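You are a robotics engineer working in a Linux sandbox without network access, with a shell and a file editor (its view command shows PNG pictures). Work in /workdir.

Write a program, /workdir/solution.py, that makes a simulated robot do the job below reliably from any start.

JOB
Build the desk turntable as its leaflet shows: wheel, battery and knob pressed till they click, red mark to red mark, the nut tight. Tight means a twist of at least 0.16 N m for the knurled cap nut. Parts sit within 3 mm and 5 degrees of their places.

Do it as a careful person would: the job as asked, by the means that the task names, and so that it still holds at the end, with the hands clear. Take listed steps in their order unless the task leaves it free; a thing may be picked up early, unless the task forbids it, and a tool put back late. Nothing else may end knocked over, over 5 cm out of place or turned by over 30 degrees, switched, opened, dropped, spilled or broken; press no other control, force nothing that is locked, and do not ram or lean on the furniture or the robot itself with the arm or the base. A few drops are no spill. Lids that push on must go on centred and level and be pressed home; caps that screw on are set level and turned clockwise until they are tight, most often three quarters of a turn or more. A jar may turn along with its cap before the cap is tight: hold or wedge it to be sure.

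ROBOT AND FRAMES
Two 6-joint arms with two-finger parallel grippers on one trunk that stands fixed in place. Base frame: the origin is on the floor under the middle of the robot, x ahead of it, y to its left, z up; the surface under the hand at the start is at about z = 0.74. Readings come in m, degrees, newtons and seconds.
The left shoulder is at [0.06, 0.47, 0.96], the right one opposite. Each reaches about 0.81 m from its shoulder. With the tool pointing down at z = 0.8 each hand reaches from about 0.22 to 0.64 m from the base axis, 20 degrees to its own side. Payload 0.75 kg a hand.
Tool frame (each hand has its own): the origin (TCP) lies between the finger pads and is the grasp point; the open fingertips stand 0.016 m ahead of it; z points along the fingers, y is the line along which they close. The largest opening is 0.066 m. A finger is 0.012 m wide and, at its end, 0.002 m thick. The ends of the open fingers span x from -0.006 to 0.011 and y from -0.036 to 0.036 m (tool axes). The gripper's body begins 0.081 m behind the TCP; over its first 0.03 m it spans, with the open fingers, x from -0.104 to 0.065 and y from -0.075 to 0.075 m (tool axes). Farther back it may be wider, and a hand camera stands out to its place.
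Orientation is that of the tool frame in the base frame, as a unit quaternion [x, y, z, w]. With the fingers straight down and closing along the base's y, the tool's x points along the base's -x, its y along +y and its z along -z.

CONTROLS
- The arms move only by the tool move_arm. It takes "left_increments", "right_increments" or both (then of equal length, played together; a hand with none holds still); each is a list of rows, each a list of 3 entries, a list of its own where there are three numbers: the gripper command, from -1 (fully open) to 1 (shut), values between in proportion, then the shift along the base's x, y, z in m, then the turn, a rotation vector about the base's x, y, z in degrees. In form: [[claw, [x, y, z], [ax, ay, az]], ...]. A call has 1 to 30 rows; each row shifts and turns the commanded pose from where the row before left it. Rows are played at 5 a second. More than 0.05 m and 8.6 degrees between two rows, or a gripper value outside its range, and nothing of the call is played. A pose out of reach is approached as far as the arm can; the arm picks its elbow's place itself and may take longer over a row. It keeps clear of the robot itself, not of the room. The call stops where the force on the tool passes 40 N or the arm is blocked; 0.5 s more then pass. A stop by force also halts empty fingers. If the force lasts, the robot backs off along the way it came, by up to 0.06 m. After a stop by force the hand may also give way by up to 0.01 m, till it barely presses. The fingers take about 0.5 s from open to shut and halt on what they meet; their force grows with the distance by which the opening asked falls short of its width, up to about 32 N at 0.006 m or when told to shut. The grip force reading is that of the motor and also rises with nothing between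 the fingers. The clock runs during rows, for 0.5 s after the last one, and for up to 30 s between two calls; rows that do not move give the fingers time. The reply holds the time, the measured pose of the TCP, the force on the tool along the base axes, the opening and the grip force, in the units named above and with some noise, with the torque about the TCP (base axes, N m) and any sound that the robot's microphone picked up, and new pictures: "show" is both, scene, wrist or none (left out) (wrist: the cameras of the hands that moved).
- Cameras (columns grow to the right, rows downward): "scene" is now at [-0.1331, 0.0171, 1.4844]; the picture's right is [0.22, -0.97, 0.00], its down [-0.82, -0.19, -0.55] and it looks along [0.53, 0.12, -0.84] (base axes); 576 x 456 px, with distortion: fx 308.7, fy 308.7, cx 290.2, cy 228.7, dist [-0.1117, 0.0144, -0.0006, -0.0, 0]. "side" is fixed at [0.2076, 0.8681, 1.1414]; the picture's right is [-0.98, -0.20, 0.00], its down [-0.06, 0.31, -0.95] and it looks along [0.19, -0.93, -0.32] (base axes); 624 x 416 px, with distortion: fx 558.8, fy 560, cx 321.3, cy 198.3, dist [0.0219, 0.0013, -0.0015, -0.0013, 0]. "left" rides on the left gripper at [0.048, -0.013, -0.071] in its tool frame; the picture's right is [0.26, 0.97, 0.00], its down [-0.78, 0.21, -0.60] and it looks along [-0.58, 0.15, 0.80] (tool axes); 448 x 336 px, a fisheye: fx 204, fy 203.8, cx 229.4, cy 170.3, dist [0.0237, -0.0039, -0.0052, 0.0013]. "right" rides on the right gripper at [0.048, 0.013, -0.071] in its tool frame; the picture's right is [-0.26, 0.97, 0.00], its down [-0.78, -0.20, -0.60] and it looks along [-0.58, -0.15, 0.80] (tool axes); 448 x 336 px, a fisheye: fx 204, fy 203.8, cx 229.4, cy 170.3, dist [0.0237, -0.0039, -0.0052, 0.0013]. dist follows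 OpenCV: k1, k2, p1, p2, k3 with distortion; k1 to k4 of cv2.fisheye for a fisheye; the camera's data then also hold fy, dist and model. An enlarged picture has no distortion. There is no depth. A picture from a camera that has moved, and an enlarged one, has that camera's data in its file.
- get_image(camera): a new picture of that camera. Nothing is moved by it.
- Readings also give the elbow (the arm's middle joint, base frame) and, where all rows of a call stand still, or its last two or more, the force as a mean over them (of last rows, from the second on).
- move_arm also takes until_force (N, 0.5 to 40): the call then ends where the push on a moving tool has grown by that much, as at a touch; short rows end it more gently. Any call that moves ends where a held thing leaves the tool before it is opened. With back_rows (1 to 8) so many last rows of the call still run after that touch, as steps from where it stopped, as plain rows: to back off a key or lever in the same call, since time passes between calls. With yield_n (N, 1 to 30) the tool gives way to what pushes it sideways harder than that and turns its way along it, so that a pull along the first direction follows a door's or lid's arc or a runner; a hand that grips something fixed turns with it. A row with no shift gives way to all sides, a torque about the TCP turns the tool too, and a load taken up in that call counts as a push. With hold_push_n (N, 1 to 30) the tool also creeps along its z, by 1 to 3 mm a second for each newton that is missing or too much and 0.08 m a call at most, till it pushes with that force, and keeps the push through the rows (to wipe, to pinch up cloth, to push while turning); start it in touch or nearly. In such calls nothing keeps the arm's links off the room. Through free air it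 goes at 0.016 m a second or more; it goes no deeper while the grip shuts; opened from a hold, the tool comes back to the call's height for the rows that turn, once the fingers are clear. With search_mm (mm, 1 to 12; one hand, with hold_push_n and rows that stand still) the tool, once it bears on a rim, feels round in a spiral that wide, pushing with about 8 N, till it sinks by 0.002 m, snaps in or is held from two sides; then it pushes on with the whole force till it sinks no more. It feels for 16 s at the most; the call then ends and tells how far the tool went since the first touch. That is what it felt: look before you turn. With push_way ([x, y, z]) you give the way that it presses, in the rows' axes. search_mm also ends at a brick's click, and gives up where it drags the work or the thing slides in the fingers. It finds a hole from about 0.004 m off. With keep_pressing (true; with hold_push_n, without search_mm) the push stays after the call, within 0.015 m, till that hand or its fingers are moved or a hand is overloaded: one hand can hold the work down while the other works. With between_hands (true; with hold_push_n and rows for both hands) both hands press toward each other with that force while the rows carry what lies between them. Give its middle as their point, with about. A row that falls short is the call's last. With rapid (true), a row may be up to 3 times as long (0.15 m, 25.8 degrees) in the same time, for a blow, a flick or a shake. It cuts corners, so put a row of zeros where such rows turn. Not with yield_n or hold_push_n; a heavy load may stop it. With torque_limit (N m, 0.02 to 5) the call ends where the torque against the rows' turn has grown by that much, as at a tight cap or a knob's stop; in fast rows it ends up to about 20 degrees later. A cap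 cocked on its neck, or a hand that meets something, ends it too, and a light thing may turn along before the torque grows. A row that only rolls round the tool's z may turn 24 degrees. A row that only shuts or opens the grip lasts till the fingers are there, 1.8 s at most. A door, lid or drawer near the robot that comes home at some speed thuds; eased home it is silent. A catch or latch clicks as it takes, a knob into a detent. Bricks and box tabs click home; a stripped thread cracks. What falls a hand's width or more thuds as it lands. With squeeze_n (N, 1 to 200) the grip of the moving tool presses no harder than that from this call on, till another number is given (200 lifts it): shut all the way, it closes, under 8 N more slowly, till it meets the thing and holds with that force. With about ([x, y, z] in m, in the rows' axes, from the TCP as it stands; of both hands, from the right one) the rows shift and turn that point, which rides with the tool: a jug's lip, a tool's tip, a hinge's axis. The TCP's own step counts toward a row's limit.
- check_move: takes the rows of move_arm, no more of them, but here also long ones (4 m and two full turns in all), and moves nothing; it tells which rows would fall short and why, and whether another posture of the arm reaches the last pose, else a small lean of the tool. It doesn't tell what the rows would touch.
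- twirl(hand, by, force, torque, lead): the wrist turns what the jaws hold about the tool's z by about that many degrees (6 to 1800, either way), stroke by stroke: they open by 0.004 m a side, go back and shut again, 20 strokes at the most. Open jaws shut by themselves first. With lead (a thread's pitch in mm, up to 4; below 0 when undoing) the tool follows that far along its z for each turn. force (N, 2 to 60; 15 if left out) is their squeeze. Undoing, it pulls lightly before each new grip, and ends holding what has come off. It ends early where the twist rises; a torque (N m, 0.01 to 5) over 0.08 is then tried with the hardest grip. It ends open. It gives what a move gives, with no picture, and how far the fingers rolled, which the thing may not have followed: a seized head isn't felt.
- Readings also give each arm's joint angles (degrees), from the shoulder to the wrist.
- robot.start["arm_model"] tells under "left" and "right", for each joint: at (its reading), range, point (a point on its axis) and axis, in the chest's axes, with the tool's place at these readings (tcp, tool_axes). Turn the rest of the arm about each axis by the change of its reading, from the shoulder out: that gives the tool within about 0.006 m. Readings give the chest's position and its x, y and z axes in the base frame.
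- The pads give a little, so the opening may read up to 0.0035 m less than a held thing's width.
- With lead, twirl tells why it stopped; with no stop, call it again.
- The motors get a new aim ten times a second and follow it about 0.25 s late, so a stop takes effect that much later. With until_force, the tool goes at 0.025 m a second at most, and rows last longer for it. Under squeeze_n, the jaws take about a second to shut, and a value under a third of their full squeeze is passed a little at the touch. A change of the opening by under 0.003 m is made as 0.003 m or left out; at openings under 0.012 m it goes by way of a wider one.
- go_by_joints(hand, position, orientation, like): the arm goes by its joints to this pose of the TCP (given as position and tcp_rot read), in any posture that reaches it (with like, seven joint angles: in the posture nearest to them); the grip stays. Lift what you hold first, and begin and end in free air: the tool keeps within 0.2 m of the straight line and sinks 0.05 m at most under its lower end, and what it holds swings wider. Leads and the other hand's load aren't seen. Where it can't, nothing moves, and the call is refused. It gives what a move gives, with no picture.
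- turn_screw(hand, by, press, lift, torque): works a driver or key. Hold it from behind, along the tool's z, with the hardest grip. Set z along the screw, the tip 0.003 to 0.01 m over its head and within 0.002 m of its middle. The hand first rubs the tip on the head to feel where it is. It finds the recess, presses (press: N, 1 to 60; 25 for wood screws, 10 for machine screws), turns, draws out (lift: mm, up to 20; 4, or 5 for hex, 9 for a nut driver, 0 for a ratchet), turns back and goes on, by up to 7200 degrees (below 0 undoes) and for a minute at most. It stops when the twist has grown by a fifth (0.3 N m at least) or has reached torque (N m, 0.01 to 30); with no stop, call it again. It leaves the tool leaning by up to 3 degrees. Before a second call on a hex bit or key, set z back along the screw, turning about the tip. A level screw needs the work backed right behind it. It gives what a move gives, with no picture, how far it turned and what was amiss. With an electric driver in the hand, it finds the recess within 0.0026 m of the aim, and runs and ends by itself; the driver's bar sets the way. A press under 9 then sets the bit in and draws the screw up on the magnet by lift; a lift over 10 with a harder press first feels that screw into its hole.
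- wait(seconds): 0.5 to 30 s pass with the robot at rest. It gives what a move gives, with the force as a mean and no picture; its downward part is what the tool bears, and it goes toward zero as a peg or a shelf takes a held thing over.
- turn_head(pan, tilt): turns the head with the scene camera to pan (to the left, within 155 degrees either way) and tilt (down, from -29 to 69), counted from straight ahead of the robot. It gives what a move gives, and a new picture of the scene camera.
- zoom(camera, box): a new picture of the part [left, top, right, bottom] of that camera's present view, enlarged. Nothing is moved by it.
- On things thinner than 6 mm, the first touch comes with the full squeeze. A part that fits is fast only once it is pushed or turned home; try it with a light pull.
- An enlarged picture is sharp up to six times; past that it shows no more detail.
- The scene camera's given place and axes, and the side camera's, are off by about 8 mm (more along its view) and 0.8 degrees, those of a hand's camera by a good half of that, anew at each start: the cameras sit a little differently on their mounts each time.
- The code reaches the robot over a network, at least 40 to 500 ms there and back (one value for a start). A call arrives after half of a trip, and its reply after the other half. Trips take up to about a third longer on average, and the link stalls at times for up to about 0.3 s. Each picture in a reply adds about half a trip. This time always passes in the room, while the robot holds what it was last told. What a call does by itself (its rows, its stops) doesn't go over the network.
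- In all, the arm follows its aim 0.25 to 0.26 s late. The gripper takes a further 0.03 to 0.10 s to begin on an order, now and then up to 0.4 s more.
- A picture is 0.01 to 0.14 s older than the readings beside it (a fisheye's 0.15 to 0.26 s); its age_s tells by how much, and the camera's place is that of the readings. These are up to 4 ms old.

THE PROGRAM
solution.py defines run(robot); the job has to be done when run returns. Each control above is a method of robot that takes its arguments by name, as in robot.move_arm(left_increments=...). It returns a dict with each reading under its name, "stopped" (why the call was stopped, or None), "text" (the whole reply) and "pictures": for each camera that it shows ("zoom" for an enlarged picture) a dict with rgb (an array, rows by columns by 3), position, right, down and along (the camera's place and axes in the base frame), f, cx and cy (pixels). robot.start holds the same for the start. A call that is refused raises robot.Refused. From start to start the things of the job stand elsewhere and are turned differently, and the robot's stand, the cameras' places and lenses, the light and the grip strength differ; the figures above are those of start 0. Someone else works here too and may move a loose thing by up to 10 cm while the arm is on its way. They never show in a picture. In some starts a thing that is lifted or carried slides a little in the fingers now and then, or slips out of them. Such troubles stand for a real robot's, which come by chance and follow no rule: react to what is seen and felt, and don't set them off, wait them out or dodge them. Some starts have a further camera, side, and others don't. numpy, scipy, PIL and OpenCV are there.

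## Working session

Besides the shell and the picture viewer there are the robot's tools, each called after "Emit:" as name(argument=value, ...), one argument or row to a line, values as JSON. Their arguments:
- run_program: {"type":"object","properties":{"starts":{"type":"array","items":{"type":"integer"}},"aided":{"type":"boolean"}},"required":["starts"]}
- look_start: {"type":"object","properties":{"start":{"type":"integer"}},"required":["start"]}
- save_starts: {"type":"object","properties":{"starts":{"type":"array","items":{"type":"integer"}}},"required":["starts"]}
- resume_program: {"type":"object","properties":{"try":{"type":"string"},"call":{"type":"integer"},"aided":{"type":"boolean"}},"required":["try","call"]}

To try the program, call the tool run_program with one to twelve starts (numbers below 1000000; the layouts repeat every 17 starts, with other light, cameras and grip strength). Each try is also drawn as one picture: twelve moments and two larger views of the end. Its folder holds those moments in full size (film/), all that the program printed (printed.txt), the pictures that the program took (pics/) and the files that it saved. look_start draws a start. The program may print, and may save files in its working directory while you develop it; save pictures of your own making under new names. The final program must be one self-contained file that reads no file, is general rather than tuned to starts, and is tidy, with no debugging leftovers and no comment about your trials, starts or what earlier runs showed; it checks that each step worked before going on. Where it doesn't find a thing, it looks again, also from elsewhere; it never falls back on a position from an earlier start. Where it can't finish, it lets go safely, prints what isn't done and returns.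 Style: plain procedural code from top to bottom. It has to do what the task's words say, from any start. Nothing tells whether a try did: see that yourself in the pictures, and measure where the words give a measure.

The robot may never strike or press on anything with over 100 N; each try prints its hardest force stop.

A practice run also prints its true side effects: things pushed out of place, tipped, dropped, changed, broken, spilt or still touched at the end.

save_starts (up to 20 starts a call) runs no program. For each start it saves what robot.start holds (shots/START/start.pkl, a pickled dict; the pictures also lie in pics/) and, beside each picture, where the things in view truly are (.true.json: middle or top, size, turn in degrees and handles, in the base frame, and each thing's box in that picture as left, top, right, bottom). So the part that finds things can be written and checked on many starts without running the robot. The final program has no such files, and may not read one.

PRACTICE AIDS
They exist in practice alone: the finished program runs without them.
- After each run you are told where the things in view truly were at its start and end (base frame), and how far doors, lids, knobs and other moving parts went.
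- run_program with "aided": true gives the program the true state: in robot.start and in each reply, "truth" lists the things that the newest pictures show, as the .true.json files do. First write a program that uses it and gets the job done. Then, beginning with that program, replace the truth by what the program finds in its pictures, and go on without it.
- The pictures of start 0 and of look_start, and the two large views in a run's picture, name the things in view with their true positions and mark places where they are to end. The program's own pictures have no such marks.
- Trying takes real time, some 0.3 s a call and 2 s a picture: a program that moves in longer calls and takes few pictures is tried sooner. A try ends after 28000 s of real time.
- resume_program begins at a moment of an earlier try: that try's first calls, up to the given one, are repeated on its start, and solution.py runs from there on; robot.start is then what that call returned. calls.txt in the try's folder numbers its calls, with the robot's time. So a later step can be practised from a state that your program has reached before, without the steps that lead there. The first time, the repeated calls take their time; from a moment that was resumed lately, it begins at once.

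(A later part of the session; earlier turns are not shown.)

View /workdir/v/a.png

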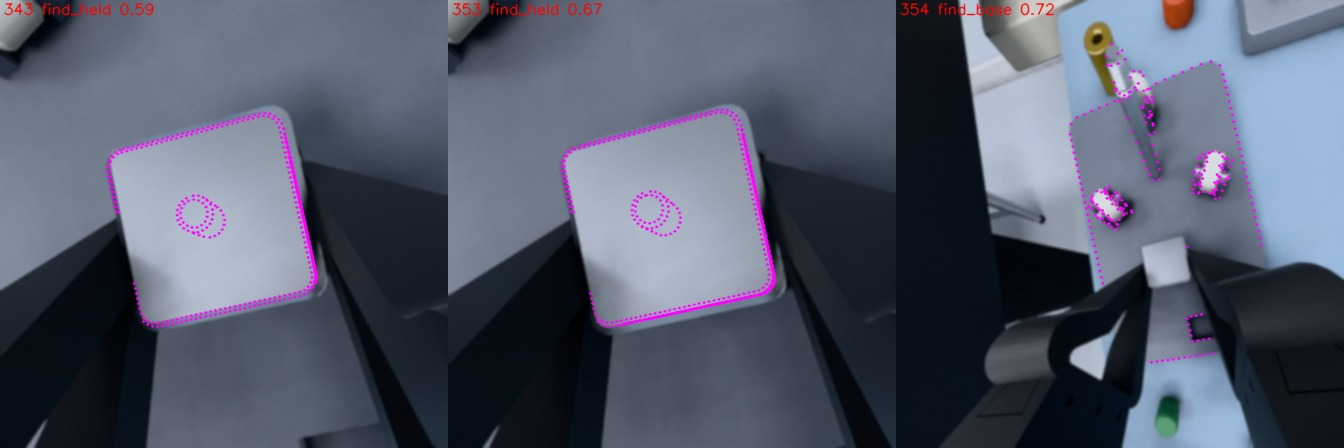

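```bash
cd /workdir && cat build.sh && wc -l src/*.py dev/main.py && cat solution.py
```

```text
#!/bin/sh
cd /workdir; cat src/[1-9]*.py > dev/main.py; python3 -m py_compile dev/main.py
   181 src/1_geometry.py
   118 src/2_things.py
   201 src/3_arms.py
   165 src/4_seeing.py
   353 src/5_finding.py
   226 src/6_planning.py
    72 src/7_calibrate.py
   503 src/8_handling.py
    99 src/9_run.py
  1918 dev/main.py
  3836 total
import sys; sys.path.insert(0,'/workdir/dev')
import harness as H
def run(robot): H.go(robot,drops={'motor':3,'bearing':2,'platter':2,'battery':2,'roller':0.3,'wheel':0.5,'nut':0.5,'guard':0.7,'knob':0.5})
```

```bash
cd /workdir && cat src/1_*.py src/2_*.py src/3_*.py
```

```text
"""Builds the desk turntable.

Every part is found by fitting its outline to the pictures. The base is pulled into easy reach,
and the parts are fitted in the leaflet's order, each one checked before the next.
Lengths are in mm, angles in degrees, forces in N; a pose is a 4 x 4 matrix.
"""
from itertools import product

import cv2
import numpy as np
from numpy.linalg import inv, norm
from scipy.optimize import least_squares
from scipy.spatial import ConvexHull
from scipy.spatial.transform import Rotation

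TABLE = 740.0
SIDE = {'left': 1, 'right': -1}
OTHER = {'left': 'right', 'right': 'left'}
UP = np.array([0.0, 0.0, 1.0])

ARMS = {}    # for each hand: its readings, its command, its calibration and what it holds
THINGS = {}  # the pose of each thing that lies on the table
WORLD = {}   # the work area, the head camera's data, and the part that went into each finished step


# ---------------------------------------------------------------- geometry

def unit(v):
    return v / (norm(v, axis=-1, keepdims=True) + 1e-12)


def shift(p):
    T = np.eye(4)
    T[:3, 3] = p
    return T


def turn(axis, angle):
    """A turn about axis 0, 1 or 2."""
    T = np.eye(4)
    i, j = (axis + 1) % 3, (axis + 2) % 3
    T[i, i] = T[j, j] = np.cos(np.radians(angle))
    T[j, i] = np.sin(np.radians(angle))
    T[i, j] = -T[j, i]
    return T


def pose(R, p):
    T = shift(p)
    T[:3, :3] = R
    return T


def apply(T, points):
    return np.asarray(points, float) @ T[:3, :3].T + T[:3, 3]


def raised(T, height):
    return shift(UP * height) @ T


def twisted(T, step, about):
    """T shifted by step[:3] and turned by step[3:] about a point."""
    R = Rotation.from_rotvec(step[3:], degrees=True).as_matrix()
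    return pose(R, about + step[:3] - R @ about) @ T


def offset(T, start, about=None):
    """The step by which twisted() takes start to T."""
    about = start[:3, 3] if about is None else about
    D = T @ inv(start)
    return np.r_[apply(D, about) - about, Rotation.from_matrix(D[:3, :3]).as_rotvec(degrees=True)]


def angle_between(a, b):
    return np.degrees(np.arccos(np.clip(unit(a) @ unit(b), -1, 1)))


def heading(v):
    return np.degrees(np.arctan2(v[1], v[0]))


def on_table(x, y, yaw=0):
    return shift([x, y, TABLE]) @ turn(2, yaw)


# ---------------------------------------------------------------- shapes
# A shape has edges (two ends and the normals of the two faces) and convex solids.

def circle(r, z, x=0, y=0, n=32):
    a = np.arange(n) * 2 * np.pi / n
    r = r / np.cos(np.pi / n) ** 0.67
    return np.c_[x + r * np.cos(a), y + r * np.sin(a), np.full(n, z)]


def rectangle(width, length, z, x=0, y=0, r=0, n=6):
    corners = [(1, 1), (-1, 1), (-1, -1), (1, -1)]
    return np.array([[x + sx * (width / 2 - r) + r * np.cos(a), y + sy * (length / 2 - r) + r * np.sin(a), z]
                     for k, (sx, sy) in enumerate(corners)
                     for a in (k + np.linspace(0, 1, n if r else 1)) * np.pi / 2])


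def solid(points):
    """The convex hull of the points, without edges."""
    points = np.array(points, float)
    planes = np.unique(ConvexHull(points).equations.round(4), axis=0)
    middle = (points.min(0) + points.max(0)) / 2
    body = planes[:, :3], -planes[:, 3], middle, norm(points - middle, axis=1).max()
    return {'edges': np.zeros((0, 4, 3)), 'solids': [body]}


def loft(*rings):
    """The convex body through rings of equally many points."""
    v = np.array(rings, float)
    w = np.roll(v, -1, 1)
    side = unit(np.cross(w[1:] - v[:-1], v[1:] - w[:-1]))
    cap = np.tile(UP, (1, v.shape[1], 1))
    face = np.concatenate([-cap, side, cap])
    edges = np.concatenate([np.stack([v, w, face[:-1], face[1:]], 2).reshape(-1, 4, 3),
                            np.stack([v[:-1], v[1:], side, np.roll(side, 1, 1)], 2).reshape(-1, 4, 3)])
    return {'edges': edges, 'solids': solid(v.reshape(-1, 3))['solids']}


def lathe(*profile, x=0, y=0, n=32):
    return loft(*[circle(r, z, x, y, n) for r, z in profile])


def block(width, length, bottom, top, x=0, y=0, r=0):
    return loft(rectangle(width, length, bottom, x, y, r), rectangle(width, length, top, x, y, r))


def mark(ring, normal=UP, closed=True):
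    """A line drawn on a face."""
    v = np.array(ring, float)
    n = np.tile(unit(np.array(normal, float)), (len(v), 1))
    edges = np.stack([v, np.roll(v, -1, 0), n, 0 * n], 1)
    return {'edges': edges if closed else edges[:-1], 'solids': []}


def moved(shape, T):
    R = T[:3, :3]
    edges = shape['edges'] @ R.T
    edges[:, :2] += T[:3, 3]
    return {'edges': edges,
            'solids': [(n @ R.T, d + n @ R.T @ T[:3, 3], apply(T, c), r) for n, d, c, r in shape['solids']]}


def join(*shapes):
    return {'edges': np.concatenate([np.zeros((0, 4, 3))] + [s['edges'] for s in shapes]),
            'solids': [body for s in shapes for body in s['solids']]}


def inside(points, solids, grow):
    """Which of the points lie in one of the solids, grown by a margin."""
    result = np.zeros(len(points), bool)
    for normals, distances, _, _ in solids:
        result |= (points @ normals.T < distances + grow).all(1)
    return result


def hidden(points, eye, solids, grow):
    """Which of the points have one of the solids, grown by a margin, between them and the eye."""
    result = np.zeros(len(points), bool)
    if not solids or not len(points):
        return result
    ray = eye - points
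    way = unit(ray)
    to_solid = np.array([body[2] for body in solids])[:, None] - points
    along = np.maximum((to_solid * way).sum(2), 0)
    reach = np.array([body[3] for body in solids])[:, None] + 1.5 * max(grow, 0)
    near = (to_solid ** 2).sum(2) - along ** 2 < reach ** 2
    for i in np.nonzero(near.any(1))[0]:
        normals, distances = solids[i][:2]
        k = np.nonzero(near[i] & ~result)[0]
        rate = ray[k] @ normals.T
        t = (distances + grow - points[k] @ normals.T) / np.where(np.abs(rate) < 1e-9, 1e-9, rate)
        enters = np.where(rate <= -1e-9, t, 0).max(1, initial=0)
        result[k] = enters < np.where(rate > -1e-9, t, 1).min(1, initial=1)
    return result


# ---------------------------------------------------------------- the kit
# Each part's own frame has z up as it is fitted and its origin under its middle;
# a roller's has z along the axle and its origin in the middle.

SPINDLE = np.array([-45.0, 0.0, 0.0])
FORKS = [shift(SPINDLE) @ turn(2, a) @ shift([50, 0, 0]) for a in (180, 60, -60)]


def fork_shape(floor):
    pieces = []
    for x in (-9.3, 9.3):
        pieces.append(block(5, 15.7, floor, floor + 11.7, x))
        pieces += [loft(rectangle(5, 5.5, floor + 11.7, x, side * 5.1), rectangle(5, 2.9, floor + 21, x, side * 6.6))
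                   for side in (-1, 1)]
    return join(*pieces)


def pin_shape(x, y, top):
    return lathe((2.9, 14), (2.9, top - 0.8), (2.1, top), x=x, y=y, n=16)


SHAPES = {
    'base': join(
        block(250, 150, 0, 14, r=12.2),
        lathe((5, 14), (5, 70.3), (4.3, 71), x=-45, n=20), lathe((4, 71), (4, 79.8), (2.8, 81), x=-45, n=20),
        mark(rectangle(28.6, 28.6, 14.01, 40.3)), mark(rectangle(22.6, 50.5, 14.01, 100, 25)),
        mark(rectangle(22, 6.3, 14.1, 100, 56.6)),
        pin_shape(50, 33, 28), pin_shape(50, -33, 28), pin_shape(100, -48, 26),
        *[moved(fork_shape(14), T) for T in FORKS]),
    'holder': join(
        block(60, 180, 0, 12, r=6),
        *[moved(fork_shape(11), shift([0, y, 0]) @ turn(2, 90)) for y in (-60, 0, 60)]),
    'roller': join(
        lathe((10.5, -6), (12, -4.5), (12, 4.5), (10.5, 6)), lathe((3, -12.7), (3, 12.7), n=16)),
    'motor': join(
        loft(rectangle(26, 26, 0, r=2), rectangle(28, 28, 1, r=3), rectangle(28, 28, 6.5, r=3)),
        block(27.9, 27.9, 6.5, 23.5, r=3),
        loft(rectangle(28, 28, 23.5, r=3), rectangle(28, 28, 29.4, r=3), rectangle(26.8, 26.8, 30, r=2.4)),
        lathe((2.45, 30), (2.45, 39.4), (1.85, 40), n=16)),
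    'bearing': join(
        lathe((13, 0), (13, 26.5), (12.5, 27)), mark(circle(6.2, 27.01)), mark(circle(6.2, -0.01), -UP)),
    'wheel': join(
        lathe((13.5, 0), (15, 1.5), (15, 12.5), (13.5, 14)), mark(circle(9, 14.01))),
    'platter': join(
        lathe((70, 0), (70, 8), n=48), lathe((18, 8), (18, 30)), mark(circle(5.4, 30.01))),
    'nut': lathe((14, 0), (14, 14.5), (12.5, 16)),
    'guard': join(
        block(36, 82, 41.5, 44, r=8), block(12, 40, 44, 56, r=3.2), block(3, 64, 0, 41.5, x=16.3),
        lathe((8, 0), (8, 41.5), y=33, n=20), lathe((8, 0), (8, 41.5), y=-33, n=20)),
    'knob': lathe((11, 0), (11, 18.5), (9.5, 20)),
    'battery': join(
        loft(rectangle(20, 48, 0, r=0.3, n=2), rectangle(22, 50, 1, r=1, n=2),
             rectangle(22, 50, 29, r=1, n=2), rectangle(20, 48, 30, r=0.3, n=2)),
        mark(rectangle(19, 8.2, 30.05, y=19))),
}

MIDDLES = {kind: (shape['edges'][:, 0].min(0) + shape['edges'][:, 0].max(0)) / 2 for kind, shape in SHAPES.items()}
SIZES = {kind: norm(shape['edges'][:, 0] - MIDDLES[kind], axis=1).max() for kind, shape in SHAPES.items()}

NAMES = ['base', 'platter', 'holder', 'guard', 'battery', 'wheel', 'knob', 'bearing', 'motor',
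         'roller 1', 'roller 2', 'roller 3', 'nut']

# Colour against the mat (logarithms of red / green, blue / green and brightness), and its spread.
TONES = {
    'base': ((0.09, -0.02, -0.3), (0.04, 0.04, 0.25)),
    'holder': ((0.09, -0.02, -0.3), (0.04, 0.04, 0.25)),
    'platter': ((0.12, -0.04, -1.25), (0.15, 0.15, 0.45)),
    'guard': ((0.3, -1.35, -0.45), (0.15, 0.45, 0.45)),
    'battery': ((-0.55, 0.5, -0.5), (0.35, 0.2, 0.5)),
    'wheel': ((1.0, -0.6, -0.6), (0.4, 0.45, 0.5)),
    'knob': ((-0.6, -0.53, -0.55), (0.25, 0.15, 0.5)),
    'bearing': ((0.25, -1.4, -0.75), (0.12, 0.5, 0.45)),
    'motor': ((0.05, 0.0, -1.4), (0.2, 0.2, 0.5)),
    'roller': ((0.13, -0.14, 0.15), (0.05, 0.05, 0.25)),
    'nut': ((0.095, -0.05, -0.02), (0.035, 0.04, 0.3)),
}

# The ways a thing may lie, the usual ones first, and the turn after which it looks the same again (0: round).
UPRIGHT, ON_SIDE, UPSIDE_DOWN = np.eye(4), turn(1, 90), turn(1, 180)
RESTS = {
    'base': [(UPRIGHT, 360)],
    'holder': [(UPRIGHT, 180)],
    'platter': [(UPRIGHT, 0)],
    'guard': [(UPRIGHT, 360)],
    'battery': [(ON_SIDE, 180), (UPRIGHT, 180), (turn(0, 90), 180)],
    'wheel': [(UPRIGHT, 0), (UPSIDE_DOWN, 0), (ON_SIDE, 360)],
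    'knob': [(UPRIGHT, 0), (UPSIDE_DOWN, 0), (ON_SIDE, 360)],
    'bearing': [(UPRIGHT, 0), (ON_SIDE, 180)],
    'motor': [(UPRIGHT, 90), (ON_SIDE, 360)],
    'roller': [(ON_SIDE, 180), (turn(1, 43), 360), (UPRIGHT, 0)],
    'nut': [(UPRIGHT, 0), (UPSIDE_DOWN, 0), (ON_SIDE, 360)],
}

# The leaflet's steps: the part and its seat in the base's frame.
STEPS = [('roller', T @ shift([0, 0, 29.5]) @ turn(1, 90)) for T in FORKS] + [
    ('motor', shift([40.3, 0, 7.5])),
    ('bearing', shift(SPINDLE + 14.3 * UP)),
    ('wheel', shift([40.3, 0, 38.5])),
    ('platter', shift(SPINDLE + 41.3 * UP)),
    ('nut', shift(SPINDLE + 71.5 * UP)),
    ('guard', shift([50, 0, 14])),
    ('knob', shift([100, -48, 14])),
    ('battery', shift([100, 25, 8])),
]

# One finger in the tool's frame, the hand being shut: its outline in the hand's camera, and its body.
FINGER = join(
    mark([[-16.66, 3.91, -25], [-2.5, 0.07, 16], [7.76, 0.15, 17.4], [14.3, 16.3, -16.5]], (0.6, 0, -0.8), closed=False),
    solid([[-2.5, 0, 16], [7.8, 0, 17.4], [7.8, 1, 17.4], [-2.5, 1, 16],
           [-20, 5, -35], [22, 5, -35], [-14, 25, -35], [18, 25, -35]]),
    solid([[-20, 5, -33], [21, 5, -29], [-14, 25, -33], [19, 24, -27], [26, 5, -36], [26, 24, -35], [28, 5, -45],
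           [28, 26, -45], [-24, 6, -45], [-24, 26, -45], [22, 7, -81], [22, 26, -81], [-20, 7, -81], [-20, 26, -81]]))


def fingers_shape(opening):
    return join(*[moved(FINGER, pose(np.diag([1, side, 1]), [0, side * opening / 2, 0])) for side in (1, -1)])


# ---------------------------------------------------------------- arms
# Joints: waist, shoulder, elbow, forearm roll, wrist pitch, tool roll.

UPPER_ARM, ELBOW_BEND = np.hypot(60, 300), heading([300, 60])
FOREARM, HAND = 300.0, 199.7
WIDEST = 66.0
CRUISE = 165.0                                       # the height over the table at which the hands travel
STIFFNESS = np.array([43, 265, 227, 78, 37, 10.4])   # N m / rad
PARKED = np.array([-5.0, -20, 115, 0, 85, 0])
FLANGE = shift([0.6, 0, 0])                          # the fingers' frame in that of the readings


def shoulder(hand):
    return np.array([60.0, 470.0 * SIDE[hand], 960.0])


def chain(hand, q):
    """The tool's pose, and the place and the axis of each joint."""
    s = -SIDE[hand]
    waist = shift(shoulder(hand)) @ turn(2, s * q[0])
    elbow = waist @ turn(1, q[1]) @ shift([60, 0, 300]) @ turn(1, q[2] - 90)
    wrist = elbow @ shift([FOREARM, 0, 0]) @ turn(0, s * q[3])
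    tool = wrist @ turn(1, q[4]) @ turn(0, s * q[5]) @ shift([HAND, 0, 0]) @ turn(1, 90)
    places = np.array([T[:3, 3] for T in (waist, waist, elbow, wrist, wrist, wrist)])
    axes = np.array([s * UP, waist[:3, 1], waist[:3, 1], s * wrist[:3, 0], wrist[:3, 1], s * tool[:3, 2]])
    return tool, places, axes


def forward(hand, q):
    return chain(hand, q)[0]


def inverse(hand, T, longest=UPPER_ARM + FOREARM - 0.01):
    """The joint angles that give a tool pose, or a stack of poses; out of reach, those of the stretched arm."""
    s = -SIDE[hand]
    x, y, z = (T[..., :3, 3] - HAND * T[..., :3, 2] - shoulder(hand)).T
    span = np.clip(np.sqrt(x * x + y * y + z * z), 50, longest)
    lean = np.arccos((UPPER_ARM ** 2 + span ** 2 - FOREARM ** 2) / (2 * UPPER_ARM * span))
    bend = np.arccos((span ** 2 - UPPER_ARM ** 2 - FOREARM ** 2) / (2 * UPPER_ARM * FOREARM))
    waist, upper = np.arctan2(y, x), np.arctan2(np.hypot(x, y), z) - lean
    forearm = Rotation.from_euler('ZY', np.stack([waist, upper + bend - np.pi / 2], -1))
    W = (forearm.inv().as_matrix() @ T[..., :3, :3]).T
    q = [s * waist, upper, bend, s * np.arctan2(W[2, 1], -W[2, 2]), np.arccos(np.clip(W[2, 0], -1, 1)),
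         s * np.arctan2(W[1, 0], -W[0, 0])]
    return np.degrees(q).T + [0, -ELBOW_BEND, ELBOW_BEND, 0, 0, 0]


def joints_for(hand, T):
    """The joint readings at which the fingers truly have the pose T."""
    return inverse(hand, T @ inv(FLANGE), 600) - ARMS[hand]['zero']


def reading_error(hand):
    """What takes the pose that is read to the true one, in the arm's present posture."""
    arm = ARMS[hand]
    return forward(hand, arm['joints'] + arm['zero']) @ inv(forward(hand, arm['joints']))


def tool_pose(hand):
    return reading_error(hand) @ ARMS[hand]['read'] @ FLANGE


def height_over(hand, target):
    return tool_pose(hand)[2, 3] - target[2, 3]


def note(reply):
    """Takes over the readings of a reply, and counts the clicks heard."""
    WORLD['clicks'] += any(sound in str(reply.get('heard')) for sound in ('snap', 'click'))
    for hand, arm in ARMS.items():
        R = Rotation.from_quat(reply[hand + '_tcp_rot']).as_matrix()
        arm['read'] = pose(R, 1000 * np.array(reply[hand + '_position']))
        arm['joints'] = inverse(hand, arm['read'])
        arm['opening'] = 1000 * reply[hand + '_gripper_width']
    return reply


def command_for(hand, q, way, push=(0, 0, 0)):
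    """The pose to ask for so that the joints, moving the given way, come to rest at q and push with a force."""
    tool, places, axes = chain(hand, q)
    reach = norm((places[3] - places[0])[:2]) / 1000
    sag = np.array([0.1, 0.05 - 2.95 * reach, -0.12, 0, -0.2, 0.14])
    friction = np.array([0.11, 0.38 + 1.5 * reach, 0.43, 0.15, 0.25, 0.15])
    torque = np.cross(axes, tool[:3, 3] - places) @ push / 1000
    return forward(hand, q + sag + friction * way + np.degrees(torque / STIFFNESS) + ARMS[hand]['trim'])


def halted(hand):
    """After a stop the robot holds the hand where it is, by a command that lies above it by about the arm's sag."""
    arm = ARMS[hand]
    sag = offset(command_for(hand, arm['joints'], 0), arm['read'])
    arm['command'] = twisted(arm['read'], sag * 12 / max(norm(sag[:3]), 12), arm['read'][:3, 3])


def play(robot, hand, commands, still=2):
    """Sends the hand through the commanded poses. Tells whether it was not stopped on the way."""
    arm = ARMS[hand]
    rows = []
    for command in commands:
        step = offset(command, arm['command'])
        count = int(max(norm(step[:3]) / 48, norm(step[3:]) / 8.4)) + 1
        rows += [[arm['claw'], (step[:3] / count / 1000).tolist(), (step[3:] / count).tolist()]] * count
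        arm['command'] = command
    rows += [[arm['claw'], [0, 0, 0], [0, 0, 0]]] * still
    for first in range(0, len(rows), 30):
        if note(robot.move_arm(**{hand + '_increments': rows[first:first + 30]}))['stopped']:
            halted(hand)
            return False
    return True


def line(hand, start, end, pace):
    """The joint readings along a straight line, pace mm apart."""
    step = offset(end, start)
    count = int(max(norm(step[:3]) / pace, norm(step[3:]) / 6)) + 1
    return [joints_for(hand, twisted(start, step * k / count, start[:3, 3])) for k in range(1, count + 1)]


def follow(robot, hand, path, push=(0, 0, 0), still=2):
    """Moves the joints along a path, first taking up their friction."""
    path = np.array([ARMS[hand]['joints'], *path])
    ahead = np.arange(len(path))
    ways = np.clip((path[np.minimum(ahead + 2, len(path) - 1)] - path[np.maximum(ahead - 2, 0)]) / 0.15, -1, 1)
    return play(robot, hand, [command_for(hand, q, way, push) for q, way in zip(path, ways)], still)


def glide(robot, hand, target, pace=12, push=(0, 0, 0), still=2):
    return follow(robot, hand, line(hand, tool_pose(hand), target, pace), push, still)


def settle(robot, hand, target, within=0.7, tries=4):
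    """Brings the fingers to the target through free air, learning what the arm lacks of its command.
    Tells whether they got near it unhindered."""
    arm = ARMS[hand]
    for _ in range(tries):
        error = offset(tool_pose(hand), target)
        if norm(error[:2]) < within and abs(error[2]) < 1.5 * within and norm(error[3:]) < 1.5:
            break
        unhindered = glide(robot, hand, target)
        arm['trim'] = np.clip(arm['trim'] + 0.5 * (joints_for(hand, target) - arm['joints']), -2, 2)
        if not unhindered or height_over(hand, target) > 12:
            return False
    return norm((tool_pose(hand) - target)[:2, 3]) < within + 5


def aloft(T):
    return raised(T, max(TABLE + CRUISE - T[2, 3], 0))


def arc(hand, target):
    """Poses along the joints' easiest way from over the hand to over the target, high over everything."""
    start, end = joints_for(hand, aloft(tool_pose(hand))), joints_for(hand, aloft(target))
    count = int(np.max(np.abs(end - start) / [4, 5, 6, 7, 7, 7])) + 2
    return [aloft(forward(hand, q + ARMS[hand]['zero']) @ FLANGE) for q in np.linspace(start, end, count)]


def travel(robot, hand, target, over=None):
    """Goes straight up, along the arc or the poses given, and straight down to the target."""
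    over = over or arc(hand, target)
    path = line(hand, tool_pose(hand), over[0], 30) + [joints_for(hand, T) for T in over[1:]]
    return follow(robot, hand, path + line(hand, over[-1], target, 25), still=3)


def claw_for(opening):
    return 1 - 2 * min(opening, WIDEST) / WIDEST


def set_jaws(robot, hand, opening, rows=3):
    ARMS[hand]['claw'] = claw_for(opening)
    return play(robot, hand, [], rows)


def roll(robot, hand, angle, pace, **limits):
    """Rolls the tool clockwise about its own axis, and rests. Returns the reply."""
    arm = ARMS[hand]
    count = int(abs(angle) / pace) + 1
    rows = [[arm['claw'], [0, 0, 0], (arm['command'][:3, 2] * angle / count).tolist()]] * count
    rows += [[arm['claw'], [0, 0, 0], [0, 0, 0]]] * 2
    reply = note(robot.move_arm(**{hand + '_increments': rows}, **limits))
    arm['command'] = arm['command'] @ turn(2, angle)
    if reply['stopped']:
        halted(hand)
    return reply


def jump(robot, hand, q):
    """Goes by the joints, high in free air; afterwards the command is known exactly."""
    T = forward(hand, q)
    try:
        note(robot.go_by_joints(hand=hand, position=(T[:3, 3] / 1000).tolist(), like=np.insert(q, 2, 0).tolist(),
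                                orientation=Rotation.from_matrix(T[:3, :3]).as_quat().tolist()))
        ARMS[hand].update(command=T, trim=np.zeros(6))
    except robot.Refused:
        travel(robot, hand, T)


def park(robot, hand):
    """Takes the hand out of the head camera's way."""
    if np.abs(ARMS[hand]['joints'] - PARKED).max() > 5 and glide(robot, hand, aloft(tool_pose(hand)), pace=25, still=0):
        jump(robot, hand, PARKED)
```

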